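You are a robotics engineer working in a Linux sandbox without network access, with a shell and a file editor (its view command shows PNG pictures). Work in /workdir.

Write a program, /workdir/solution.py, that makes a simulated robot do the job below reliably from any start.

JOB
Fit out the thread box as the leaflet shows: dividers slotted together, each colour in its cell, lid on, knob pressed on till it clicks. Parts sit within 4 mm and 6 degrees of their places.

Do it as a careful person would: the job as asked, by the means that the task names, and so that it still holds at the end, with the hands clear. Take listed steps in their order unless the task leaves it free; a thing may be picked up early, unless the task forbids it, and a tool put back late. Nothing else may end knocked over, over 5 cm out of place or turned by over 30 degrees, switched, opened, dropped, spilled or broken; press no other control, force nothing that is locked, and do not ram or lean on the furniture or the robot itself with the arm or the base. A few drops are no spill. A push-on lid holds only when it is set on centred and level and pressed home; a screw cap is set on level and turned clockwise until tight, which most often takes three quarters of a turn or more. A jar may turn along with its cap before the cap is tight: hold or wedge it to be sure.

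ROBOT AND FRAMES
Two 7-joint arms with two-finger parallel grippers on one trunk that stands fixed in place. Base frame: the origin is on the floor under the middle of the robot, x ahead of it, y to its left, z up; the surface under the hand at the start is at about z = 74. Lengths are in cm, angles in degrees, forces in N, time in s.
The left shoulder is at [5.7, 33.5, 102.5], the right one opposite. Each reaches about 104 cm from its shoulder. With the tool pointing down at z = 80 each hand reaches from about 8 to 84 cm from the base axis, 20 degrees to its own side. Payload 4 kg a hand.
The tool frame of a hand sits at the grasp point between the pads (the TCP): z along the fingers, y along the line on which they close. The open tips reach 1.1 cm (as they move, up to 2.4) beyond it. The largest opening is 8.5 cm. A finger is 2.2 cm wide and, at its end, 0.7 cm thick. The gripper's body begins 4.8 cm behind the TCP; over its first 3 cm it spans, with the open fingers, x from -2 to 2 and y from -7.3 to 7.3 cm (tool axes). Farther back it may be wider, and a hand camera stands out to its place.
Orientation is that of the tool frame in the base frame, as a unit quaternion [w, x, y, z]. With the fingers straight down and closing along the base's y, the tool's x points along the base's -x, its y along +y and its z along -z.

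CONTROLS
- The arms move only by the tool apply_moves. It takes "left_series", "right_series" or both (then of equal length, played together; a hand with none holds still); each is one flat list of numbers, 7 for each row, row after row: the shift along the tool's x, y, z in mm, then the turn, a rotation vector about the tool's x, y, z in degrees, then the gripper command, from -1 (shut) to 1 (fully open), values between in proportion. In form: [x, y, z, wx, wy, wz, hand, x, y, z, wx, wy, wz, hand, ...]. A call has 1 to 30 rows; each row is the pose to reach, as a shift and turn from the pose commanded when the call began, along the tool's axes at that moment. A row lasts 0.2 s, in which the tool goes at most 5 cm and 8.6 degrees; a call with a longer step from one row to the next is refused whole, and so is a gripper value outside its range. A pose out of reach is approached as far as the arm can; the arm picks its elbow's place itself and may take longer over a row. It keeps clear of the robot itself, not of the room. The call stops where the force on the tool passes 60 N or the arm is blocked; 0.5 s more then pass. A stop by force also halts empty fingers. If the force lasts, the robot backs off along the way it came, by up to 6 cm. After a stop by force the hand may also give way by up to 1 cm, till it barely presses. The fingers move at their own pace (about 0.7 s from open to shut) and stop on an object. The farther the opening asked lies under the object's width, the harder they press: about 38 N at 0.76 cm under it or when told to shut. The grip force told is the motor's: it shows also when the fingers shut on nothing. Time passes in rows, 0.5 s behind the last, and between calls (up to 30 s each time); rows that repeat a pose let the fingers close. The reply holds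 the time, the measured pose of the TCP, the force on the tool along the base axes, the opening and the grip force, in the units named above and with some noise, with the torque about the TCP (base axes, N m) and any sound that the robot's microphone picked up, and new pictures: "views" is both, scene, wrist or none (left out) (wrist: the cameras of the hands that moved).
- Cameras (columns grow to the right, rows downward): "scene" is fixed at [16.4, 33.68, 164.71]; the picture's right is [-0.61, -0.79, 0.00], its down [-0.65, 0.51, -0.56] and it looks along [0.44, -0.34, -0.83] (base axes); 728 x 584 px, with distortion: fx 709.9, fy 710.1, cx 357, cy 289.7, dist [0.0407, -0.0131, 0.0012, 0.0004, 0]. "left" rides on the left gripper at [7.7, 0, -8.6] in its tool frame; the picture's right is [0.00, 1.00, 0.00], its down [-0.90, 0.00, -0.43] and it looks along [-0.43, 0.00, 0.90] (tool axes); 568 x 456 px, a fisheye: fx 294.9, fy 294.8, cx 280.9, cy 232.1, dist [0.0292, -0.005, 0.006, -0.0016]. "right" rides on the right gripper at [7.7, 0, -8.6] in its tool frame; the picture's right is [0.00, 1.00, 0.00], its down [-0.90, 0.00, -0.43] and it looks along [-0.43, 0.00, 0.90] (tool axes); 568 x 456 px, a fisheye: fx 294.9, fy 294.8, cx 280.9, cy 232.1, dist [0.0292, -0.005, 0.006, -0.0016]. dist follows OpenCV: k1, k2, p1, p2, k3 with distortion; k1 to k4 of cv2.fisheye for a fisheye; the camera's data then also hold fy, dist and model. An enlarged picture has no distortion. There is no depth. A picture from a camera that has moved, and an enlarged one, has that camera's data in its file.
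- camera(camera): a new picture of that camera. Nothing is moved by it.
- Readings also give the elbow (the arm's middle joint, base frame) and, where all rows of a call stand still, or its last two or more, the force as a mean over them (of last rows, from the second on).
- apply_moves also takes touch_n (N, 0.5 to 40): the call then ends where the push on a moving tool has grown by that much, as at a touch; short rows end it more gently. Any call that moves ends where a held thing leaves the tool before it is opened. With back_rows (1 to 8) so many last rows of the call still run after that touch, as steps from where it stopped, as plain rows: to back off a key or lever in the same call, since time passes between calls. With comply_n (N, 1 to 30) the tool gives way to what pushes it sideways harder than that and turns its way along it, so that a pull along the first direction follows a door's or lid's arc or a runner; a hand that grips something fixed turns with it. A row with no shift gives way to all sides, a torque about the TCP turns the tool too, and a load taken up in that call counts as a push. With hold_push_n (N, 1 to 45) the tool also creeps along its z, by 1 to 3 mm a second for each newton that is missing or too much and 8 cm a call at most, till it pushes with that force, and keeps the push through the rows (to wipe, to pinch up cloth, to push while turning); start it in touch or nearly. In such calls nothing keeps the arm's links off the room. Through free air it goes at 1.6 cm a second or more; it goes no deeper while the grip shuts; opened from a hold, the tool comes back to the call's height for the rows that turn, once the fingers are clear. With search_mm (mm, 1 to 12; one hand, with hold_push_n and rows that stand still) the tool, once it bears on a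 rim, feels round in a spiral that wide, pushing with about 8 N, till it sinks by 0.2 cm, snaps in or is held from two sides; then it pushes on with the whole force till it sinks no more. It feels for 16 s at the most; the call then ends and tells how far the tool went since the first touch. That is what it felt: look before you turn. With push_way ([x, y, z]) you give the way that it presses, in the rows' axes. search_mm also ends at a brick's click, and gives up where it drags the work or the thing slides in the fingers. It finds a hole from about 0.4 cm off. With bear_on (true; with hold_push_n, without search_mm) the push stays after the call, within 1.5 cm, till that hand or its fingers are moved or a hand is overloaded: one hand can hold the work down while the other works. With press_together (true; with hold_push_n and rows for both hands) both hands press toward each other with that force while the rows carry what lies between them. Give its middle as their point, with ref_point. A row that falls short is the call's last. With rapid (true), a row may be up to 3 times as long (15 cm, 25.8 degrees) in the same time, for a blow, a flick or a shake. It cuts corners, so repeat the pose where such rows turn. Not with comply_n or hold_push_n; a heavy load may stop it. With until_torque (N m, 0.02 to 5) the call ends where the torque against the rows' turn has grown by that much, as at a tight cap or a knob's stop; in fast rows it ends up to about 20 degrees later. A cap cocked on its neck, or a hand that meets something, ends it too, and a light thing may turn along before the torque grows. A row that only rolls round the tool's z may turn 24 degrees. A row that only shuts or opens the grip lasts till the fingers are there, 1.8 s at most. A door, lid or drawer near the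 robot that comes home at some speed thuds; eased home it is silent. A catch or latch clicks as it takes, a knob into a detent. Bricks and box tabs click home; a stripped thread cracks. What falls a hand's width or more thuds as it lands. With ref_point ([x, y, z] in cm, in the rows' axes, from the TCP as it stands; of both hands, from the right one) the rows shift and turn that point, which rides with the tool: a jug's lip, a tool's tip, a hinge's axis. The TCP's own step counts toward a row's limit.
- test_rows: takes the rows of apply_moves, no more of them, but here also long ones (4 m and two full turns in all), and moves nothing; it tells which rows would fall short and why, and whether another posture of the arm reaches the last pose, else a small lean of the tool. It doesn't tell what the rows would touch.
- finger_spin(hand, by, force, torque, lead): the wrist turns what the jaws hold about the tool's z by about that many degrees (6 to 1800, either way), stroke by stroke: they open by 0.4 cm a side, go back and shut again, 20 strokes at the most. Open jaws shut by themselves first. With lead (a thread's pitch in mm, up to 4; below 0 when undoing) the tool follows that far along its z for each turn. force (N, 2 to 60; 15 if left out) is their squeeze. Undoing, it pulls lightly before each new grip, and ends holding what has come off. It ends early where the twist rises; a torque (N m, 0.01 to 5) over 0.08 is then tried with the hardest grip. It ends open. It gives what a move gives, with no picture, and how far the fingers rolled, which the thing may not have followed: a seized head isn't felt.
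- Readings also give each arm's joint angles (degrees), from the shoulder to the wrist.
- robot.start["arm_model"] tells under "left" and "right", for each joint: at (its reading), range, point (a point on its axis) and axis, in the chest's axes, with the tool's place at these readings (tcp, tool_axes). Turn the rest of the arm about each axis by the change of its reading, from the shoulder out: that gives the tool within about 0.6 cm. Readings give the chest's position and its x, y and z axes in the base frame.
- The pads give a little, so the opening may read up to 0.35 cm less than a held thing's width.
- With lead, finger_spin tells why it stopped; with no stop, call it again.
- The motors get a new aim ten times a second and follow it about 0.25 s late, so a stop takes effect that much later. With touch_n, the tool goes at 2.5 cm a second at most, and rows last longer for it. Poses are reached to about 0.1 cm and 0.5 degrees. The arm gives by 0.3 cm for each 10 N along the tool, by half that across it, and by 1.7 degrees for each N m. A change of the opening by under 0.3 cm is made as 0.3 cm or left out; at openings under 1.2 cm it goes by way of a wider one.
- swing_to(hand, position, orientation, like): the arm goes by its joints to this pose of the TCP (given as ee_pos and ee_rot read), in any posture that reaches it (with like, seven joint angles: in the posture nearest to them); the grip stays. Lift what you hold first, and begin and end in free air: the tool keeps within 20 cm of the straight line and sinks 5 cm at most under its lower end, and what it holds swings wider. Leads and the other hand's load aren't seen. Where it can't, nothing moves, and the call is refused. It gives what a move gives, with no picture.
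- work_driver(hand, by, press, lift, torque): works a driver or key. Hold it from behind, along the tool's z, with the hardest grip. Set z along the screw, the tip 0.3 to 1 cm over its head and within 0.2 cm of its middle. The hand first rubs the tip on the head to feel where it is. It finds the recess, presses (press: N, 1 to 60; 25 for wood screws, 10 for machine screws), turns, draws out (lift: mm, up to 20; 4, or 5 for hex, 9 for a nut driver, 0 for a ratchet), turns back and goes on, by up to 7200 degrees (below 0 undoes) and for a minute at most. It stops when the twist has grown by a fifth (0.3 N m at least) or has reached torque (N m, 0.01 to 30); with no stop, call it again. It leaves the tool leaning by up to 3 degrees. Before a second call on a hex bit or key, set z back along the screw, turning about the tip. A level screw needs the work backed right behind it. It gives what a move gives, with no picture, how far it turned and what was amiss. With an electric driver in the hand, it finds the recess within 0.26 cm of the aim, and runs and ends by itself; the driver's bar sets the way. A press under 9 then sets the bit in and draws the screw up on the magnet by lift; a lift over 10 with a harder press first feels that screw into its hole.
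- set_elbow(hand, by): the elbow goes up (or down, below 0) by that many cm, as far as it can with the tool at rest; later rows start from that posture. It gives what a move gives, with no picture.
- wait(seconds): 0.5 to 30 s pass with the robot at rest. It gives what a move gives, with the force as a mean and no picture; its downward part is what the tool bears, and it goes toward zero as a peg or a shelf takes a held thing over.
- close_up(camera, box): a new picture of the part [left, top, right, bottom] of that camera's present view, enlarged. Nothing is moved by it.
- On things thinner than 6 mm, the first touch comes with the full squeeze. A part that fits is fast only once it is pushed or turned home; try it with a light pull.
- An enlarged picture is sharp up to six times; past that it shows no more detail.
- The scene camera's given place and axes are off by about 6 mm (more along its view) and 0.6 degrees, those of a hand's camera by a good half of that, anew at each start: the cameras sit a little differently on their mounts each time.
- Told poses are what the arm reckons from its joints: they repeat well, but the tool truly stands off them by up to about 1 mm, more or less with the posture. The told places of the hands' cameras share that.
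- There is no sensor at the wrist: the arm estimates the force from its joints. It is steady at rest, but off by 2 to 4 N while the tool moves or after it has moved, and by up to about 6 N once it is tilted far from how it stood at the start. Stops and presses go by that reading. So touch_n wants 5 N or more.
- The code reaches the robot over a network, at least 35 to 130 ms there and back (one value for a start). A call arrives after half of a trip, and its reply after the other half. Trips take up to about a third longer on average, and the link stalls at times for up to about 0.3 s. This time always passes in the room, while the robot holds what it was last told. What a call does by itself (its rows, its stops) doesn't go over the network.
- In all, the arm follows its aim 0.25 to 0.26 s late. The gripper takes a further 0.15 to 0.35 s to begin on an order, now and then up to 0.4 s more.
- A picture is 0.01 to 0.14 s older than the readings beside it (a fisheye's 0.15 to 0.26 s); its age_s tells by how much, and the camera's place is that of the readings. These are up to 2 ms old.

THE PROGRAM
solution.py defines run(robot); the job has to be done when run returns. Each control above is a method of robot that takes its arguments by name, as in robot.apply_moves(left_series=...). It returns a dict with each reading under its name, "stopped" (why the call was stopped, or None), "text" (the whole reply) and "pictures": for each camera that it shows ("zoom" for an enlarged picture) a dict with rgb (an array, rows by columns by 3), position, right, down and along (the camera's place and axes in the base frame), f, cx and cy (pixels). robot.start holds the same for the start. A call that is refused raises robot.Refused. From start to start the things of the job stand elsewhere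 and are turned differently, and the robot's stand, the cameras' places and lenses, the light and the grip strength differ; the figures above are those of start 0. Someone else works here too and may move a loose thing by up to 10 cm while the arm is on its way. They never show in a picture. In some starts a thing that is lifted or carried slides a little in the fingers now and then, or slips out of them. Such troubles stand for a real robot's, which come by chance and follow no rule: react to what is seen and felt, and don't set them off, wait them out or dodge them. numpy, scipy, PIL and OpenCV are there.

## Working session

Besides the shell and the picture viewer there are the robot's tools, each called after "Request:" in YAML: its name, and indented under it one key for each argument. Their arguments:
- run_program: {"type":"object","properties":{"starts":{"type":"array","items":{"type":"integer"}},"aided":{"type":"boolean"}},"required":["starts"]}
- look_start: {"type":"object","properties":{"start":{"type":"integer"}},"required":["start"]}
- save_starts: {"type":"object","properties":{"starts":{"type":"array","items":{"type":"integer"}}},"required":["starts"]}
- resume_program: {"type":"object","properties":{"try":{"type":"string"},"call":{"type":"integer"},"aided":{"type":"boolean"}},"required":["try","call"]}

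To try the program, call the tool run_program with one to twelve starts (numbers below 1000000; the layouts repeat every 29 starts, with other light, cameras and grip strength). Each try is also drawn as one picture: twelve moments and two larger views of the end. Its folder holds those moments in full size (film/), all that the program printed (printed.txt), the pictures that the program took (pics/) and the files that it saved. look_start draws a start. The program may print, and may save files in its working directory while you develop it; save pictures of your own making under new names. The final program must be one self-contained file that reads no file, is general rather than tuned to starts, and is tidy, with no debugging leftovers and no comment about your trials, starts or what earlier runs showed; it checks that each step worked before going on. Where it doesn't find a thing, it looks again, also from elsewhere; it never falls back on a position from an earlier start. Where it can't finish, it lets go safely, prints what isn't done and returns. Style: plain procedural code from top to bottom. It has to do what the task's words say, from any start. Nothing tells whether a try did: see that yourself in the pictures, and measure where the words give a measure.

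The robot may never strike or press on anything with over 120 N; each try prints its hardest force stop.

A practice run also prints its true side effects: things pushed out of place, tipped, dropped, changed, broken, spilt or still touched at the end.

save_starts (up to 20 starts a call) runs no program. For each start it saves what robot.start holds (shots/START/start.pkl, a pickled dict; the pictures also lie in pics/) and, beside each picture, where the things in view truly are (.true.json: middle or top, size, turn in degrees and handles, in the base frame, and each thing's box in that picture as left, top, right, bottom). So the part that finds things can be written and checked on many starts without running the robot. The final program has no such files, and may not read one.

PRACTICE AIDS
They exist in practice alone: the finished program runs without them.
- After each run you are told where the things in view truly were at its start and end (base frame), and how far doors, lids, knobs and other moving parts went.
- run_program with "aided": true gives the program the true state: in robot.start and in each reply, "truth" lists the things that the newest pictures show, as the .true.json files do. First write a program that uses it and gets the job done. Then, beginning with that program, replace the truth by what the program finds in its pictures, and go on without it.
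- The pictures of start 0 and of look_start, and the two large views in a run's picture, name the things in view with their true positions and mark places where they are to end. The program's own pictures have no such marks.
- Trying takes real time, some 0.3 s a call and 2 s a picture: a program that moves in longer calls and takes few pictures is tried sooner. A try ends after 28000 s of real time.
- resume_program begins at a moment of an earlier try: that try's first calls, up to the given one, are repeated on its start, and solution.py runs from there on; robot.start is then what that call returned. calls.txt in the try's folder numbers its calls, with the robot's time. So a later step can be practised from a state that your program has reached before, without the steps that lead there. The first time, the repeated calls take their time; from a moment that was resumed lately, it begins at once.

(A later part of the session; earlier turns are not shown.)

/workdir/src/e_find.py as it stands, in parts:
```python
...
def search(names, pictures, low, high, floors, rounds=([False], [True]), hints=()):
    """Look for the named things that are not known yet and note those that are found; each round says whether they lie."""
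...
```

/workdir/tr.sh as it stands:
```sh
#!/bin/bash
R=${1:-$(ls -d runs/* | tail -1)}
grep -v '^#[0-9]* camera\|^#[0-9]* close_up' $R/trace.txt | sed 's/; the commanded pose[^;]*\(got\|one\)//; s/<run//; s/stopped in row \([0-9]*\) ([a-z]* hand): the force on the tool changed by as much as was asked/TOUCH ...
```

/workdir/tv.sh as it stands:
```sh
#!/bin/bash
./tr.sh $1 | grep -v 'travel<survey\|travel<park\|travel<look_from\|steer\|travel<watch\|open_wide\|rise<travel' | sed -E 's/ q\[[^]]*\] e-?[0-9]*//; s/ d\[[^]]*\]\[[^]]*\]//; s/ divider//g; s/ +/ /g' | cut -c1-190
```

Request:
run_program:
  starts: [502,505,509,513,515,521]
  aided: true

```text
start 502: the program ran to its end; ended at 1329 s after 607 calls; force stops 0; side effects: none; picture: runs/048_start502/film.png
truly, at the start (base frame, cm): thread box middle [66.5, 5.2, 76.8], turned 97.0 degrees; slotted divider middle [64.9, 33.2, 76.4], turned -90.0 degrees; slotted divider middle [68.7, 33.2, 76.4], turned -90.0 degrees; slotted divider middle [72.5, 33.2, 76.4], turned -90.0 degrees; slotted divider middle [76.3, 33.2, 76.4], turned -90.0 degrees; red reel middle [50.0, 39.4, 77.5], turned -87.0 degrees; orange reel middle [57.3, 19.3, 77.5], turned 86.0 degrees; yellow reel middle [55.7, 43.6, 77.5], turned 129.0 degrees; green reel middle [50.2, -16.6, 77.5], turned -38.0 degrees; blue reel middle [49.1, 20.0, 77.5], turned 168.0 degrees; purple reel middle [55.6, -40.5, 75.7], turned 4.0 degrees; pink reel middle [58.3, 29.9, 77.5], turned -90.0 degrees; white reel middle [50.7, 26.7, 77.5], turned 120.0 degrees; black reel middle [58.3, 36.5, 77.5], turned -90.0 degrees; window lid middle [72.4, -29.9, 78.2], turned 74.0 degrees; lid knob middle [54.1, -23.7, 75.7],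 turned -173.0 degrees
truly, at the end (base frame, cm): thread box middle [66.1, 5.8, 76.8], turned 98.0 degrees; slotted divider middle [63.3, 5.5, 77.8], turned -82.0 degrees; slotted divider middle [68.7, 6.3, 77.8], turned -82.0 degrees; slotted divider middle [65.7, 8.6, 77.8], turned -173.0 degrees; slotted divider middle [66.4, 3.2, 77.8], turned -172.0 degrees; red reel middle [61.4, -0.4, 78.9], turned -94.0 degrees; orange reel middle [60.7, 5.1, 78.9], turned 79.0 degrees; yellow reel middle [60.0, 10.5, 78.9], turned 122.0 degrees; green reel middle [66.8, 0.6, 78.9], turned -31.0 degrees; blue reel middle [66.2, 5.9, 78.9], turned 160.0 degrees; purple reel middle [65.4, 11.2, 78.9], turned 178.0 degrees; pink reel middle [72.1, 1.2, 78.9], turned -83.0 degrees; white reel middle [71.4, 6.5, 78.9], turned 60.0 degrees; black reel middle [70.7, 11.9, 78.9], turned -100.0 degrees; window lid middle [66.2, 5.9, 79.6], turned 98.0 degrees; lid knob middle [66.2, 5.9, 83.6], turned -179.0 degrees
Setback: the purple slipped out of the fingers.
Setback: the white slipped out of the fingers.
Setback: the lid slipped out of the fingers.
The thread box is fitted out.

start 505: the program ran to its end; ended at 1172 s after 554 calls; force stops 0; side effects: none; picture: runs/048_start505/film.png
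truly, at the start (base frame, cm): thread box middle [64.7, -7.5, 76.8], turned -91.0 degrees; slotted divider middle [69.9, 23.2, 76.4], turned -90.0 degrees; slotted divider middle [73.7, 23.2, 76.4], turned -90.0 degrees; slotted divider middle [77.5, 23.2, 76.4], turned -90.0 degrees; slotted divider middle [81.3, 23.2, 76.4], turned -90.0 degrees; red reel middle [54.4, 27.8, 77.5], turned -8.0 degrees; orange reel middle [63.3, 33.2, 77.5], turned -90.0 degrees; yellow reel middle [55.0, 33.9, 77.5], turned 138.0 degrees; green reel middle [59.7, -34.6, 77.5], turned 175.0 degrees; blue reel middle [64.9, 17.9, 77.5], turned -112.0 degrees; purple reel middle [54.3, -23.7, 77.5], turned 164.0 degrees; pink reel middle [64.2, 6.0, 76.9], turned 20.0 degrees; white reel middle [52.9, 12.3, 77.5], turned 75.0 degrees; black reel middle [55.3, 21.6, 77.5], turned 106.0 degrees; window lid middle [73.1, -34.2, 78.2], turned -91.0 degrees; lid knob middle [48.9, -49.6, 75.1], turned 161.0 degrees
truly, at the end (base frame, cm): thread box middle [63.9, -6.9, 76.8], turned -91.0 degrees; slotted divider middle [66.5, -7.1, 77.8], turned -91.0 degrees; slotted divider middle [61.1, -7.0, 77.8], turned -91.0 degrees; slotted divider middle [63.8, -9.7, 77.8], turned -1.0 degrees; slotted divider middle [63.9, -4.4, 77.8], turned -1.0 degrees; red reel middle [69.4, -1.7, 78.9], turned -9.0 degrees; orange reel middle [69.1, -7.1, 78.9], turned -91.0 degrees; yellow reel middle [69.1, -12.5, 78.9], turned 137.0 degrees; green reel middle [64.0, -1.6, 78.9], turned 174.0 degrees; blue reel middle [63.8, -7.1, 78.9], turned 170.0 degrees; purple reel middle [63.8, -12.5, 78.9], turned 163.0 degrees; pink reel middle [58.5, -1.6, 78.9], turned 15.0 degrees; white reel middle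 [58.6, -6.8, 78.9], turned 74.0 degrees; black reel middle [58.3, -12.3, 78.9], turned 106.0 degrees; window lid middle [64.1, -6.9, 79.6], turned 179.0 degrees; lid knob middle [64.1, -6.9, 83.6], turned 155.0 degrees
Setback: the blue slipped out of the fingers.
Setback: the knob slipped out of the fingers.
The thread box is fitted out.

start 509: the program ran to its end; ended at 2067 s after 900 calls; force stops 0; side effects: none; picture: runs/048_start509/film.png
truly, at the start (base frame, cm): thread box middle [62.7, 5.1, 76.8], turned -91.0 degrees; slotted divider middle [64.9, 33.2, 76.4], turned -90.0 degrees; slotted divider middle [68.7, 33.2, 76.4], turned -90.0 degrees; slotted divider middle [72.5, 33.2, 76.4], turned -90.0 degrees; slotted divider middle [76.3, 33.2, 76.4], turned -90.0 degrees; red reel middle [51.0, 34.8, 77.5], turned 9.0 degrees; orange reel middle [59.2, 42.8, 77.5], turned 59.0 degrees; yellow reel middle [50.8, 43.2, 77.5], turned -90.0 degrees; green reel middle [51.3, -19.8, 77.5], turned -90.0 degrees; blue reel middle [58.9, 16.7, 77.2], turned 19.0 degrees; purple reel middle [49.9, -31.2, 77.5], turned -169.0 degrees; pink reel middle [58.3, 29.9, 77.5], turned -90.0 degrees; white reel middle [50.5, 22.8, 77.5], turned -79.0 degrees; black reel middle [58.3, 36.6, 77.5], turned -90.0 degrees; window lid middle [65.2, -30.0, 78.2], turned 7.0 degrees; lid knob middle [35.3, -34.8, 75.1], turned -50.0 degrees
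truly, at the end (base frame, cm): thread box middle [62.6, 5.6, 76.8], turned -92.0 degrees; slotted divider middle [65.3, 5.4, 77.8], turned -92.0 degrees; slotted divider middle [59.9, 5.6, 77.8], turned -92.0 degrees; slotted divider middle [62.5, 2.8, 77.8], turned -2.0 degrees; slotted divider middle [62.8, 8.1, 77.8], turned -2.0 degrees; red reel middle [68.1, 10.7, 78.9], turned 7.0 degrees; orange reel middle [68.0, 5.2, 78.9], turned 56.0 degrees; yellow reel middle [67.9, -0.1, 78.9], turned -66.0 degrees; green reel middle [62.8, 11.1, 78.9], turned -77.0 degrees; blue reel middle [62.6, 5.6, 78.9], turned 144.0 degrees; purple reel middle [62.4, 0.1, 78.9], turned -18.0 degrees; pink reel middle [57.4, 11.0, 78.9], turned -92.0 degrees; white reel middle [57.1, 5.7, 78.9], turned -82.0 degrees; black reel middle [57.0, 0.4, 78.9], turned -92.0 degrees; window lid middle [62.6, 5.7, 79.6], turned -2.0 degrees; lid knob middle [62.6, 5.7, 83.6], turned -83.0 degrees
Setback: the yellow slipped out of the fingers.
Setback: the yellow slipped out of the fingers.
Setback: the blue slipped out of the fingers.
Setback: the purple slipped out of the fingers.
Setback: the lid slipped out of the fingers.
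Setback: the lid slipped out of the fingers.
The thread box is fitted out.

start 513: the program ran to its end; ended at 1623 s after 718 calls; force stops 1, the hardest at 63 N; side effects: none; picture: runs/048_start513/film.png
truly, at the start (base frame, cm): thread box middle [68.8, 5.2, 76.8], turned -90.0 degrees; slotted divider middle [69.9, 33.2, 76.4], turned -90.0 degrees; slotted divider middle [73.7, 33.2, 76.4], turned -90.0 degrees; slotted divider middle [77.5, 33.2, 76.4], turned -90.0 degrees; slotted divider middle [81.3, 33.2, 76.4], turned -90.0 degrees; red reel middle [55.8, 36.5, 77.5], turned -90.0 degrees; orange reel middle [58.5, 43.5, 77.5], turned -54.0 degrees; yellow reel middle [62.5, 26.4, 77.5], turned 116.0 degrees; green reel middle [55.2, -33.2, 77.5], turned -84.0 degrees; blue reel middle [61.0, 16.7, 77.2], turned -76.0 degrees; purple reel middle [54.4, -16.5, 77.5], turned 119.0 degrees; pink reel middle [52.7, 16.2, 76.9], turned 43.0 degrees; white reel middle [55.8, 26.3, 77.5], turned -2.0 degrees; black reel middle [65.2, 39.0, 77.5], turned 99.0 degrees; window lid middle [69.9, -21.1, 78.2], turned -87.0 degrees; lid knob middle [55.1, -24.6, 75.7], turned -57.0 degrees
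truly, at the end (base frame, cm): thread box middle [68.1, 6.5, 76.8], turned -90.0 degrees; slotted divider middle [70.8, 6.4, 77.8], turned -90.0 degrees; slotted divider middle [65.4, 6.5, 77.8], turned -90.0 degrees; slotted divider middle [68.1, 3.8, 77.8], turned 179.0 degrees; slotted divider middle [68.1, 9.1, 77.8], turned -1.0 degrees; red reel middle [73.5, 11.9, 78.9], turned -79.0 degrees; orange reel middle [73.5, 6.5, 78.9], turned -54.0 degrees; yellow reel middle [73.5, 1.1, 78.9], turned 115.0 degrees; green reel middle [68.0, 11.9, 78.9], turned -89.0 degrees; blue reel middle [68.3, 6.6, 78.9], turned -121.0 degrees; purple reel middle [68.1, 1.2, 78.9], turned 103.0 degrees; pink reel middle [62.8, 11.9, 78.9], turned 44.0 degrees; white reel middle [62.8, 6.6, 78.9], turned 3.0 degrees; black reel middle [62.6, 1.1, 78.9], turned 99.0 degrees; window lid middle [68.2, 6.5, 79.6], turned -91.0 degrees; lid knob middle [68.2, 6.5, 83.6], turned -58.0 degrees
Setback: the second lower divider does not go right down.
Setback: the red slipped out of the fingers.
Setback: the green slipped out of the fingers.
Setback: the blue slipped out of the fingers.
Setback: the white slipped out of the fingers.
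The thread box is fitted out.

start 515: the program ran to its end; ended at 1826 s after 825 calls; force stops 0; side effects: none; picture: runs/048_start515/film.png
truly, at the start (base frame, cm): thread box middle [69.9, -5.9, 76.8], turned -5.0 degrees; slotted divider middle [69.9, 23.2, 76.4], turned -90.0 degrees; slotted divider middle [73.7, 23.2, 76.4], turned -90.0 degrees; slotted divider middle [77.5, 23.2, 76.4], turned -90.0 degrees; slotted divider middle [81.3, 23.2, 76.4], turned -90.0 degrees; red reel middle [47.4, 23.9, 75.7], turned -86.0 degrees; orange reel middle [63.3, 33.2, 77.5], turned -90.0 degrees; yellow reel middle [57.0, 17.0, 77.5], turned 98.0 degrees; green reel middle [55.1, -33.7, 77.5], turned -143.0 degrees; blue reel middle [53.3, 9.5, 77.5], turned -135.0 degrees; purple reel middle [56.3, -22.8, 77.5], turned -90.0 degrees; pink reel middle [63.3, 19.9, 77.5], turned -90.0 degrees; white reel middle [63.0, 10.7, 77.5], turned 142.0 degrees; black reel middle [63.3, 26.6, 77.5], turned -90.0 degrees; window lid middle [72.2, -27.7, 78.2], turned 0.0 degrees; lid knob middle [59.6, -39.0, 75.7], turned -155.0 degrees
truly, at the end (base frame, cm): thread box middle [69.2, -5.7, 76.8], turned -5.0 degrees; slotted divider middle [69.6, -3.0, 77.8], turned -5.0 degrees; slotted divider middle [69.1, -8.4, 77.8], turned -5.0 degrees; slotted divider middle [72.0, -5.9, 77.8], turned -95.0 degrees; slotted divider middle [66.7, -5.4, 77.8], turned -95.0 degrees; red reel middle [64.3, 0.1, 78.9], turned 163.0 degrees; orange reel middle [69.7, -0.3, 78.9], turned -73.0 degrees; yellow reel middle [75.2, -0.7, 78.9], turned 78.0 degrees; green reel middle [63.8, -5.2, 78.9], turned -149.0 degrees; blue reel middle [69.4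, -5.8, 78.9], turned -125.0 degrees; purple reel middle [74.6, -6.2, 78.9], turned -96.0 degrees; pink reel middle [63.4, -10.6, 78.9], turned -96.0 degrees; white reel middle [68.8, -11.0, 78.9], turned -115.0 degrees; black reel middle [74.1, -11.6, 78.9], turned -54.0 degrees; window lid middle [69.3, -5.6, 79.6], turned -5.0 degrees; lid knob middle [69.3, -5.6, 83.6], turned -20.0 degrees
Setback: the orange slipped out of the fingers.
Setback: the white slipped out of the fingers.
Setback: the black slipped out of the fingers.
Setback: the lid slipped out of the fingers.
Setback: the knob slipped out of the fingers.
The thread box is fitted out.

start 521: the program ran to its end; ended at 1302 s after 606 calls; force stops 0; side effects: none; picture: runs/048_start521/film.png
truly, at the start (base frame, cm): thread box middle [70.0, -5.7, 76.8], turned -89.0 degrees; slotted divider middle [69.9, 28.2, 76.4], turned -90.0 degrees; slotted divider middle [73.7, 28.2, 76.4], turned -90.0 degrees; slotted divider middle [77.5, 28.2, 76.4], turned -90.0 degrees; slotted divider middle [81.3, 28.2, 76.4], turned -90.0 degrees; red reel middle [56.5, 17.7, 77.5], turned 162.0 degrees; orange reel middle [63.3, 38.2, 77.5], turned -90.0 degrees; yellow reel middle [55.8, 38.2, 77.5], turned -90.0 degrees; green reel middle [55.6, -28.3, 77.5], turned -91.0 degrees; blue reel middle [62.5, 19.3, 77.5], turned -132.0 degrees; purple reel middle [60.2, -20.2, 77.5], turned -136.0 degrees; pink reel middle [58.1, 8.5, 76.9], turned -26.0 degrees; white reel middle [64.9, 27.3, 77.5], turned 144.0 degrees; black reel middle [58.7, 32.6, 77.5], turned 50.0 degrees; window lid middle [74.2, -40.9, 78.2], turned -146.0 degrees; lid knob middle [58.7, -39.5, 75.7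], turned 124.0 degrees
truly, at the end (base frame, cm): 
Setback: the orange slipped out of the fingers.
Setback: the white slipped out of the fingers.
Setback: the lid slipped out of the fingers.
The thread box is fitted out.
```

```bash
cd /workdir && ./tv.sh runs/048_start513 > t.txt; n=$(grep -n "PLAN second lower" t.txt | head -1 | cut -d: -f1); sed -n "$((n)),$((n+32))p" t.txt; grep -n "force" t.txt | cut -c1-220; grep -c . t.txt; grep -h "press_home" runs/04[2]_*/trace.txt | grep -c "lower<press_home"; grep -h "lower<press_home" runs/0[34]*/trace.txt | grep -o "stopped.*" | sed -E 's/[0-9.]+/N/g' | sort | uniq -c
```

```text
PLAN second lower left cost 0.6 final True from second lower [73.72 33.26 76.4 ] y89.9 t0.0 | err[ 0.02 0.06 -0. ] y-90.0 t0
#58 t164 set_opening<take l n4 p[71.46, 5.64, 84.84] y90p-10r0 F[-1.1, 2.6, -2.4] g2.0/0 
#60 t171 travel<close_in l n30 p[65.13, 32.06, 85.02] y-82p0r0 F[0.1, 0.3, -2.4] g2.0/0 
#61 t172 travel<close_in l n3 p[64.73, 33.17, 85.04] y-90p-0r-0 F[-0.2, 2.2, -1.9] g2.0/0 
 refit [62] OK ev0.44 moved0.03 second lower [73.69 33.28 76.4 ] y90.1 t0.0 | err[-0.01 0.08 -0. ] y-90.0 t0
#63 t174 travel<close_in l n3 p[69.14, 33.31, 84.98] y-90p-0r0 F[-1.8, 1.8, -1.5] g2.0/0 
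 refit [64] OK ev0.39 moved0.07 second lower [73.77 33.27 76.4 ] y89.8 t0.0 | err[ 0.07 0.07 -0. ] y-90.0 t0
#65 t175 travel<close_in l n3 p[73.79, 33.23, 85.01] y-90p-0r-0 F[0.2, 1.6, -2.1] g2.0/0 
#66 t178 lower<take l n11 {'touch_n': 8} p[73.82, 33.32, 81.21] y-90p-0r-0 F[-0.7, -0.1, 0.4] g2.0/0 
#67 t180 lower<take l n7 {'touch_n': 8} p[73.7, 33.29, 79.01] y-90p-0r-0 F[-0.7, 2.4, -0.9] g2.0/0 
#68 t182 set_opening<take l n4 p[73.7, 33.29, 79.05] y-90p-0r-0 F[-0.5, 2.4, -0.7] g0.4/23 
#69 t184 rise<take l n7 p[73.79, 33.28, 87.03] y-90p0r0 F[-1.0, 1.1, -0.7] g0.4/23 
STEP at 69
#70 t187 travel<put l n10 p[66.18, 5.54, 86.87] y-89p0r0 F[-1.7, 0.1, -0.4] g0.4/23 
 refit [71, 72] OK ev0.45 moved0.03 box [68.83 5.56 76.8 ] y-89.4 t0.0 | err[-0.07 0.06 0. ] y-89.0 t0
 hold [71, 72] ev0.43>0.49 before err[-0.02 0.13 0.05] y-89.0 t0 after second lower [66.18 5.47 84.26] y90.7 t0.4 | err[-0.02 0.07 0.06] y-89.0 t0
#73 t189 lower<thread_in l n5 {'touch_n': 8} p[66.14, 5.89, 85.36] y-89p6r-1 F[0.9, 1.1, -2.7] g0.4/23 
#74 t194 thread_in<set_down l n24 {'touch_n': 14} p[66.09, 6.06, 82.93] y-90p0r0 F[-0.2, 0.0, -0.5] g0.4/23 
#75 t196 lower<thread_in l n8 {'touch_n': 14} p[66.07, 5.9, 80.44] y-89p-0r-0 F[-1.3, 1.5, 3.0] g0.4/23 
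#76 t198 set_opening<put l n4 p[66.08, 5.93, 80.29] y-89p-0r-0 F[-1.3, 1.5, -0.8] g1.48/0 
#77 t200 press_home<put l n5 p[66.11, 5.89, 83.55] y-89p-0r-0 F[-1.5, 0.2, -0.3] g1.48/0 
#78 t202 set_opening<press_home l n4 p[66.1, 5.88, 83.43] y-89p-0r-0 F[-2.4, 0.2, -0.3] g0.0/22 
#79 t203 lower<press_home l n6 {'touch_n': 38} p[66.09, 5.89, 81.95] y-89p-0r-0 F[-3.8, 0.7, 3.5] g0.0/17 
#80 t205 rise<put l n3 p[66.13, 5.8, 84.75] y-89p-0r-0 F[-1.1, 2.9, -1.2] g0.0/22 
 refit [81, 82] OK ev0.37 moved0.29 box [68.71 5.28 76.8 ] y-89.7 t0.0 | err[-0.09 -0.62 0. ] y-90.0 t0
 refit [81, 82] OK ev0.40 moved0.53 second lower [66.31 5.69 77.43] y90.9 t0.6 | err[ 0.21 -0.11 -0.37] y-90.0 t0
 confirm True False ev0.40 second lower [66.31 5.69 77.43] y90.9 t0.6 | err[ 0.21 -0.11 -0.37] y-90.0 t0
STEP at 82
PLAN second lower left cost 0.3 final True from second lower [66.31 5.69 77.43] y90.9 t0.6 | err[ 0.21 -0.11 -0.37] y-90.0 t0
#83 t208 set_opening<take l n4 p[66.07, 5.87, 84.73] y-89p-0r-0 F[-1.8, 2.6, -0.8] g2.0/0 
#84 t210 travel<close_in l n4 p[57.36, 5.54, 84.98] y-89p-0r0 F[-1.5, 0.9, -1.8] g2.0/0 
 refit [85] OK ev0.40 moved0.47 second lower [66.04 5.81 77.8 ] y90.3 t0.0 | err[-0.06 0.01 0. ] y-90.0 t0
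#86 t211 travel<close_in l n3 p[61.53, 5.78, 85.03] y-89p-0r0 F[-1.7, 2.3, -1.4] g2.0/0 
129:#127 t276 lower<press_home l n8 {'touch_n': 38} p[66.52, 5.74, 83.99] y-90p1r-1 F[-1.4, 1.5, 2.0] g0.0/18 stopped in row 8 (left hand): the force on the tool passed its limit at 63 N (the re
588
47
      1 stopped in row N (left hand): the force on the tool passed its limit at N N (the readings are from after the stop); the commanded pose is now the measured one stops so far: N, the hardest at N N
```

```bash
cd /workdir && n=$(grep -n "PLAN second lower" t.txt | head -1 | cut -d: -f1); sed -n "$((n+33)),$((n+112))p" t.txt | grep -v "set_opening<take\|travel<close_in" | cut -c1-175
```

```text
 refit [87] OK ev0.38 moved0.10 second lower [66.14 5.79 77.8 ] y90.5 t0.0 | err[ 0.04 -0.01 0. ] y-90.0 t0
#89 t214 lower<take l n7 {'touch_n': 8} p[66.13, 5.78, 82.57] y-89p0r-0 F[-3.0, 0.0, 0.2] g2.0/0 
#90 t216 lower<take l n6 {'touch_n': 8} p[66.12, 5.79, 80.45] y-89p0r0 F[-1.7, 0.8, -1.7] g2.0/0 
#92 t220 rise<take l n6 p[66.08, 5.73, 87.03] y-89p0r-0 F[-0.6, 0.7, -0.8] g0.4/23 
STEP at 92
#93 t221 travel<put l n2 p[66.04, 5.33, 87.07] y-90p0r0 F[-1.7, -0.4, -1.1] g0.4/23 
 refit [94, 95] OK ev0.43 moved0.06 box [68.75 5.33 76.8 ] y-89.6 t0.0 | err[-0.05 -0.47 0. ] y-90.0 t0
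 hold [94, 95] ev0.31>0.49 before err[-0.08 0.02 0.05] y-90.0 t0 after second lower [66.03 4.84 84.45] y90.3 t0.7 | err[-0.07 -0.46 0.05] y-90.0 t0
#96 t223 lower<thread_in l n6 {'touch_n': 8} p[66.05, 6.16, 85.26] y-90p6r-1 F[-2.3, 1.9, -1.0] g0.4/23 
#97 t228 thread_in<set_down l n24 {'touch_n': 14} p[66.01, 6.14, 82.85] y-90p0r-0 F[-0.7, 3.0, 0.6] g0.4/23 
#98 t230 lower<thread_in l n8 {'touch_n': 14} p[66.06, 6.15, 80.41] y-90p0r-0 F[-2.3, 0.4, 0.2] g0.4/23 
#99 t232 set_opening<put l n4 p[66.07, 6.14, 80.34] y-90p0r-0 F[-2.4, 0.0, -2.9] g1.48/0 
#100 t234 press_home<put l n5 p[66.06, 6.12, 83.56] y-90p0r-0 F[-2.4, 0.3, -2.9] g1.48/0 
#101 t236 set_opening<press_home l n4 p[66.07, 6.13, 83.56] y-90p0r-0 F[-2.3, 0.3, -2.9] g0.0/22 
#102 t238 lower<press_home l n6 {'touch_n': 38} p[66.07, 6.15, 81.95] y-90p0r-0 F[-3.8, 2.3, 3.7] g0.0/16 
#103 t239 rise<put l n3 p[66.02, 6.1, 84.73] y-90p0r-0 F[-1.5, 1.4, -1.5] g0.0/22 
 refit [104, 105] OK ev0.31 moved0.11 box [68.71 5.44 76.8 ] y-89.7 t0.0 | err[-0.09 -0.66 0. ] y-90.0 t0
 refit [104, 105] OK ev0.23 moved0.77 second lower [66.18 6.54 77.8 ] y90.6 t0.0 | err[0.08 0.44 0. ] y-90.0 t0
 confirm True False ev0.23 second lower [66.18 6.54 77.8 ] y90.6 t0.0 | err[0.08 0.44 0. ] y-90.0 t0
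STEP at 105
PLAN second lower left cost 0.3 final True from second lower [66.18 6.54 77.8 ] y90.6 t0.0 | err[0.08 0.44 0. ] y-90.0 t0
 refit [109] OK ev0.29 moved0.38 second lower [66.06 6.18 77.8 ] y90.0 t0.0 | err[-0.04 0.08 0. ] y-90.0 t0
 refit [111] OK ev0.32 moved0.10 second lower [66.14 6.23 77.8 ] y90.2 t0.0 | err[0.04 0.13 0. ] y-90.0 t0
#113 t249 lower<take l n7 {'touch_n': 8} p[66.16, 6.26, 82.55] y-90p-0r-0 F[-1.0, 2.2, -1.7] g2.0/0 
#114 t251 lower<take l n6 {'touch_n': 8} p[66.11, 6.17, 80.46] y-89p-0r-0 F[-1.6, 0.6, -1.2] g2.0/0 
#116 t255 rise<take l n6 p[66.1, 6.13, 86.99] y-89p-0r0 F[-0.2, 1.3, -1.0] g0.4/23 
STEP at 116
#117 t256 travel<put l n2 p[66.05, 5.51, 87.0] y-90p0r0 F[-1.0, 0.9, -0.8] g0.4/23 
 refit [118, 119] OK ev0.37 moved0.11 box [68.71 5.55 76.8 ] y-89.7 t0.0 | err[-0.09 -0.55 0. ] y-90.0 t0
 hold [118, 119] ev0.28>0.45 before err[0.04 0.11 0.08] y-90.0 t0 after second lower [66.02 5.73 84.36] y90.4 t0.4 | err[0.02 0.33 0.06] y-90.0 t0
#120 t258 lower<thread_in l n5 {'touch_n': 8} p[65.98, 5.62, 85.34] y-90p6r-0 F[-1.2, 0.7, -2.2] g0.4/23 
#121 t264 thread_in<set_down l n24 {'touch_n': 14} p[66.11, 5.82, 83.33] y-90p1r-0 F[-2.3, 3.7, 3.9] g0.4/23 
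#122 t266 lower<thread_in l n9 {'touch_n': 14} p[66.11, 5.7, 82.09] y-90p0r-1 F[-1.1, 2.0, 1.9] g0.4/23 TOUCH8 
#123 t267 set_opening<put l n4 p[66.01, 5.67, 82.02] y-90p-0r-0 F[-0.9, 1.8, -1.1] g1.48/0 
#124 t269 press_home<put l n5 p[66.02, 5.68, 85.27] y-90p-0r-0 F[-0.5, 0.2, -1.3] g1.48/0 
#125 t271 set_opening<press_home l n4 p[66.02, 5.68, 85.24] y-90p-0r-0 F[-0.6, 0.1, -1.3] g0.0/22 
#126 t274 lower<press_home l n11 {'touch_n': 38} p[66.21, 5.65, 83.9] y-90p1r-1 F[-9.2, 6.5, 30.6] g0.0/17 
#127 t276 lower<press_home l n8 {'touch_n': 38} p[66.52, 5.74, 83.99] y-90p1r-1 F[-1.4, 1.5, 2.0] g0.0/18 stopped in row 8 (left hand): the force on the tool passed its limit 
SETBACK the second lower does not go right down
 refit [133, 135, 137] FAILED ev0.08 moved0.00 second lower [66.21 6.5 79.45] y90.5 t0.5 | err[-0.09 1. -0.15] y-87.0 t17
STOCK [] missing; wall -54.5
 blue [60.96 17.64 77.12] y-79.5 t134.7 | err[-0.04 0.04 0.02] y-77.0 t47 ev0.43
 second lower [66.25 5.53 79.62] y92.9 t16.6 | err[-0.05 0.03 0.02] y-87.0 t17 ev0.42
STEP at 168
INSPECT 168 second lower [66.24 5.51 79.64] y93.0 t16.9 | err[-0.06 0.01 0.04] y-87.0 t17 ev0.52
PLAN second lower right cost 1.8 final True from second lower [66.24 5.51 79.64] y93.0 t16.9 | err[-0.06 0.01 0.04] y-87.0 t17
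 refit [183] OK ev0.47 moved0.04 second lower [66.26 5.49 79.65] y93.0 t16.9 | err[-0.04 -0.01 0.05] y-87.0 t17
 refit [185] OK ev0.39 moved0.08 second lower [66.31 5.42 79.66] y93.0 t16.8 | err[ 0.01 -0.08 0.06] y-87.0 t17
#187 t462 lower<take r n9 {'touch_n': 8} p[66.79, 6.09, 84.23] y91p21r-5 F[-1.0, 0.0, -0.3] g2.24/0 stops so far: 1, the hardest at 63 N
#188 t464 lower<take r n6 {'touch_n': 8} p[66.39, 5.62, 82.12] y92p21r-6 F[0.3, 0.0, 0.2] g2.24/0 stops so far: 1, the hardest at 63 N
#190 t468 rise<take r n6 p[66.42, 5.58, 88.72] y92p21r-6 F[1.3, 1.6, -0.8] g0.4/23 stops so far: 1, the hardest at 63 N
STEP at 190
#191 t470 travel<put r n4 p[66.08, 5.62, 86.87] y90p35r-0 F[-0.6, 0.7, -1.3] g0.4/24 stops so far: 1, the hardest at 63 N
 refit [192, 193] OK ev0.55 moved0.04 box [68.77 6.14 76.8 ] y-89.7 t0.0 | err[-0.03 0.04 0. ] y-90.0 t0
 hold [192, 193] ev0.50>0.54 before err[-0.02 0. 0.1 ] y-90.0 t0 after second lower [66.08 6.12 84.37] y90.1 t0.6 | err[-0.02 0.02 0.07] y-90.0 t0
#194 t472 lower<thread_in r n5 {'touch_n': 8} p[66.1, 5.96, 85.11] y90p29r0 F[2.7, -0.1, -0.2] g0.4/23 stops so far: 1, the hardest at 63 N
#195 t477 thread_in<set_down r n24 {'touch_n': 14} p[66.04, 6.04, 82.85] y90p35r0 F[-1.2, -0.4, -0.7] g0.4/23 stops so far: 1, the hardest at 63 N
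#196 t479 lower<thread_in r n8 {'touch_n': 14} p[66.03, 5.99, 80.34] y90p35r0 F[-0.9, 0.7, 2.5] g0.4/23 stops so far: 1, the hardest at 63 N
#197 t481 set_opening<put r n4 p[66.06, 5.97, 80.23] y90p35r0 F[1.0, 0.6, -0.6] g1.48/0 stops so far: 1, the hardest at 63 N
#198 t483 press_home<put r n5 p[66.08, 6.01, 83.47] y90p35r0 F[-0.4, 0.4, -1.3] g1.48/0 stops so far: 1, the hardest at 63 N
#199 t485 set_opening<press_home r n4 p[66.07, 6.02, 83.44] y90p35r0 F[-0.4, 0.4, -1.5] g0.0/22 stops so far: 1, the hardest at 63 N
#200 t486 lower<press_home r n5 {'touch_n': 38} p[66.11, 6.04, 82.16] y90p35r1 F[0.5, 1.2, 3.1] g0.0/17 stops so far: 1, the hardest at 63 N
#201 t487 rise<put r n3 p[66.04, 6.04, 84.87] y90p35r0 F[0.7, 0.9, -2.3] g0.0/22 stops so far: 1, the hardest at 63 N
 refit [202, 203] OK ev0.52 moved0.37 box [68.73 6.5 76.8 ] y-90.2 t0.0 | err[-0.07 0. 0. ] y-90.0 t0
 refit [202, 203] OK ev0.35 moved0.45 second lower [66.07 6.42 77.8 ] y89.7 t0.0 | err[-0.03 0.02 0. ] y-90.0 t0
 confirm True True ev0.39 second lower [66.1 6.39 77.8 ] y89.8 t0.0 | err[ 0. -0.01 0. ] y-90.0 t0
STEP at 203
```

```bash
cd /workdir && cat > boxerr.py <<'E'
import re,glob,sys,numpy as np
v=lambda s:np.array(s.split(),float); A=[]
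for f in sorted(sum((glob.glob(f'runs/{a}_*/trace.txt') for a in sys.argv[1:]),[])):
    for l in open(f):
        m=re.search(r'refit (\[.*?\]) OK ev(\S+) moved(\S+) (box|lid) \[(.*?)\] y(\S+) t\S+ \| err\[(.*?)\] y(\S+)',l)
        if m and 'OLD' not in l: A.append((np.linalg.norm(v(m[7])[:2]),f[5:17],m[1],m[4],float(m[2]),float(m[3]),v(m[7])))
for k in ('box','lid'):
    E=np.array([a[0] for a in A if a[3]==k]); print(k,len(E),np.percentile(E,[50,90,99,99.7]).round(2),(E>.3).sum())
for a in sorted([a for a in A if a[0]>.28],key=lambda a:a[1:3]): print(round(a[0],2),*a[1:])
E
python3 boxerr.py '02?' '03?' '04?' | head -70
```

```text
box 1740 [0.08 0.17 0.52 0.67] 36
lid 219 [0.09 0.15 0.19 0.19] 0
0.52 020_start3/t [105, 106] box 0.36 0.14 [0.06 0.52 0.  ]
0.35 020_start3/t [199, 200] box 0.47 0.4 [-0.04 -0.35  0.  ]
0.49 021_start150 [55, 56] box 0.35 0.1 [ 0.12 -0.47  0.  ]
0.65 022_start160 [138, 139] box 0.41 0.38 [ 0.53 -0.37  0.  ]
0.29 023_start163 [478, 479] box 0.33 0.21 [-0.04  0.29  0.  ]
0.67 023_start167 [288, 289] box 0.36 0.05 [ 0.17 -0.65  0.  ]
0.76 031_start178 [238, 239] box 0.42 0.32 [ 0.73 -0.22  0.  ]
0.51 031_start201 [56, 57] box 0.36 0.25 [ 0.51 -0.07  0.  ]
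0.45 031_start201 [70, 71] box 0.44 0.07 [ 0.45 -0.02  0.  ]
0.52 032_start207 [131, 132] box 0.39 0.19 [-0.01  0.52  0.  ]
0.52 032_start207 [82, 83] box 0.38 0.25 [ 0.51 -0.08  0.  ]
0.76 034_start178 [163, 164] box 0.42 0.44 [ 0.74 -0.18  0.  ]
0.56 034_start179 [80, 81] box 0.4 0.24 [-0.09 -0.55  0.  ]
0.37 036_start291 [110, 111] box 0.36 0.15 [ 0.05 -0.37  0.  ]
0.49 036_start293 [84, 85] box 0.42 0.21 [ 0.49 -0.07  0.  ]
0.34 038_start305 [133, 134] box 0.36 0.14 [-0.04  0.34  0.  ]
0.32 038_start305 [83, 84] box 0.36 0.12 [ 0.24 -0.21  0.  ]
0.31 038_start308 [56, 57] box 0.39 0.14 [-0.08 -0.3   0.  ]
0.65 039_start322 [152, 153] box 0.36 0.33 [ 0.62 -0.2   0.  ]
0.33 039_start322 [264, 265] box 0.36 0.13 [ 0.04 -0.33  0.  ]
0.71 041_start351 [195, 196] box 0.38 0.35 [ 0.69 -0.17  0.  ]
0.59 041_start380 [185, 186] box 0.37 0.24 [ 0.57 -0.17  0.  ]
0.56 041_start380 [212, 213] box 0.38 0.16 [0.1  0.55 0.  ]
0.32 042_start409 [183, 184] box 0.43 0.14 [-0.31 -0.07  0.  ]
0.3 042_start409 [189, 190] box 0.41 0.03 [-0.3  -0.04  0.  ]
0.63 042_start416 [81, 82] box 0.36 0.28 [0.61 0.16 0.  ]
0.35 042_start418 [330, 331] box 0.43 0.38 [0.14 0.32 0.  ]
0.43 042_start418 [95, 96] box 0.37 0.28 [-0.36 -0.24  0.  ]
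0.31 042_start431 [48, 49] box 0.41 0.26 [-0.13 -0.28  0.  ]
0.39 042_start432 [132, 133] box 0.39 0.19 [-0.07  0.38  0.  ]
0.5 042_start432 [82, 83] box 0.39 0.14 [ 0.5  -0.07  0.  ]
0.75 048_start505 [439, 440] box 0.45 0.03 [0.18 0.73 0.  ]
1.13 048_start505 [445, 446] box 0.48 0.39 [0.17 1.12 0.  ]
0.67 048_start513 [104, 105] box 0.31 0.11 [-0.09 -0.66  0.  ]
0.56 048_start513 [118, 119] box 0.37 0.11 [-0.09 -0.55  0.  ]
0.63 048_start513 [81, 82] box 0.37 0.29 [-0.09 -0.62  0.  ]
0.47 048_start513 [94, 95] box 0.43 0.06 [-0.05 -0.47  0.  ]
```

```bash
cd /workdir && ls && wc -l final_v2.py solution.py && grep -n "def best_fit" -A60 src/*.py | head -150
```

```text
__pycache__
boxerr.py
cal.pkl
cal_116.pkl
cal_122.pkl
chk.py
dv.py
e1.py
e2.py
e32.py
e33.py
e34.py
e35.py
e36.py
e37.py
e38.py
e39.py
e40.py
e41.py
e42.py
e43.py
e44.py
e45.py
e46.py
e47.py
ed.py
endm.py
endv.py
final_v1.py
final_v2.py
inject.txt
leaf.py
lib0.py
lv.py
m0.pkl
m1.py
m2.py
m3.py
m4.py
m5.py
m6.py
mk.sh
mp.py
mv.py
o1.txt
o2.txt
off.py
ok.py
ortho.py
p1.py
pics
probe.py
resume.pkl
rs.py
runs
s1.txt
s2.txt
shots
sim.py
sim_a.txt
sim_b.txt
sm.sh
solution.py
src
src_old
src_v10
src_v11
src_v2
src_v3
src_v4
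src_v5
src_v6
src_v7
src_v8
src_v9
start0
t.txt
tab.py
tr.sh
tv.sh
v1.py
v10.py
v2.py
v3.py
v4.py
v5.py
v6.py
v7.py
v8.py
v9.py
view
vt.py
w1.py
w10.py
w11.py
w12.py
w13.py
w14.py
w15.py
w16.py
w17.py
w18.py
w19.py
w2.py
w20.py
w21.py
w22.py
w23.py
w24.py
w25.py
w26.py
w27.py
w28.py
w29.py
w3.py
w30.py
w31.py
w32.py
w4.py
w5.py
w6.py
w7.py
w8.py
w9.py
  1870 final_v2.py
  1963 solution.py
  3833 total
src/d_vision.py:168:def best_fit(thing, pictures, others, searches, free=()):
src/d_vision.py-169-    """A fitted copy of the thing; a divider is also tried shifted along its length, where little else would draw it."""
src/d_vision.py-170-    trials = [dict(thing, pose=thing["pose"] @ frame(along * X)) for along in (0, -1.3, 1.3, -2.6, 2.6)]
src/d_vision.py-171-    trials = trials if thing["kind"] == "divider" else trials[:1]
src/d_vision.py-172-    for trial in trials:
src/d_vision.py-173-        fit([trial], pictures, others, searches, free)
src/d_vision.py-174-    return max(trials, key=lambda trial: evidence(trial, pictures, others) + 0.02 * (trial is trials[0]))
src/d_vision.py-175-
src/d_vision.py-176-
src/d_vision.py-177-def plane_field(pictures, low, high, z, step):
src/d_vision.py-178-    """The edges that the pictures agree on in a level plane, as in edge_field; rows run along y, columns along x."""
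src/d_vision.py-179-    xs, ys = (np.arange(a + 1.5 * step, b, 4 * step) for a, b in zip(low, high))
src/d_vision.py-180-    points = grid(ys, xs, [z])[:, [1, 0, 2]]
src/d_vision.py-181-    total, count = 0, 0.6
src/d_vision.py-182-    for picture in pictures:
src/d_vision.py-183-        steep = np.clip(unit(eye_of(picture) - points)[:, 2] - 0.5, 0, 0.4) / 0.4
src/d_vision.py-184-        layers = np.column_stack([project(picture, points), steep * seen(picture, points)])
src/d_vision.py-185-        layers = cv2.resize(layers.reshape(len(ys), len(xs), 3).astype(np.float32), None, fx=4, fy=4)
src/d_vision.py-186-        total = total + layers[..., 2] * edge_field(sample(picture["rgb"], layers[..., :2]))
src/d_vision.py-187-        count = count + layers[..., 2]
src/d_vision.py-188-    return total / count
src/d_vision.py-189-
src/d_vision.py-190-
src/d_vision.py-191-def scan(pictures, low, high, z, outline, yaws, step=0.15, blur=1.0):
src/d_vision.py-192-    """Where a flat outline shows in a level plane: a list of (x, y, yaw), the best first."""
src/d_vision.py-193-    field = plane_field(pictures, low, high, z, step)
src/d_vision.py-194-    layers = [cv2.GaussianBlur(part.astype(np.float32), (0, 0), blur) for part in (field.real, field.imag)]
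src/d_vision.py-195-    half = int(np.linalg.norm(outline[:, :2], axis=1).max() / step) + 2
src/d_vision.py-196-    merits = []
src/d_vision.py-197-    for yaw in yaws:
src/d_vision.py-198-        R = turn(Z * yaw)
src/d_vision.py-199-        (column, row, _), along = np.rint(R @ outline[:, :3].T / step).astype(int) + half, R @ outline[:, 3:].T
src/d_vision.py-200-        kernel = np.zeros((2 * half + 1,) * 2, np.complex64)
src/d_vision.py-201-        np.add.at(kernel, (row, column), -(along[0] + 1j * along[1]) ** 2 / len(outline))
src/d_vision.py-202-        merits.append(sum(cv2.filter2D(layer, -1, np.ascontiguousarray(part), borderType=cv2.BORDER_CONSTANT)
src/d_vision.py-203-                          for layer, part in zip(layers, (kernel.real, kernel.imag))))
src/d_vision.py-204-    merit, which = np.max(merits, 0), np.argmax(merits, 0)
src/d_vision.py-205-    rows, columns = np.nonzero((merit == cv2.dilate(merit, np.ones((round(2 / step),) * 2))) & (merit > 0.07))
src/d_vision.py-206-    peaks = sorted(zip(-merit[rows, columns], rows, columns))
src/d_vision.py-207-    return [(low[0] + column * step, low[1] + row * step, yaws[which[row, column]]) for _, row, column in peaks]
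```

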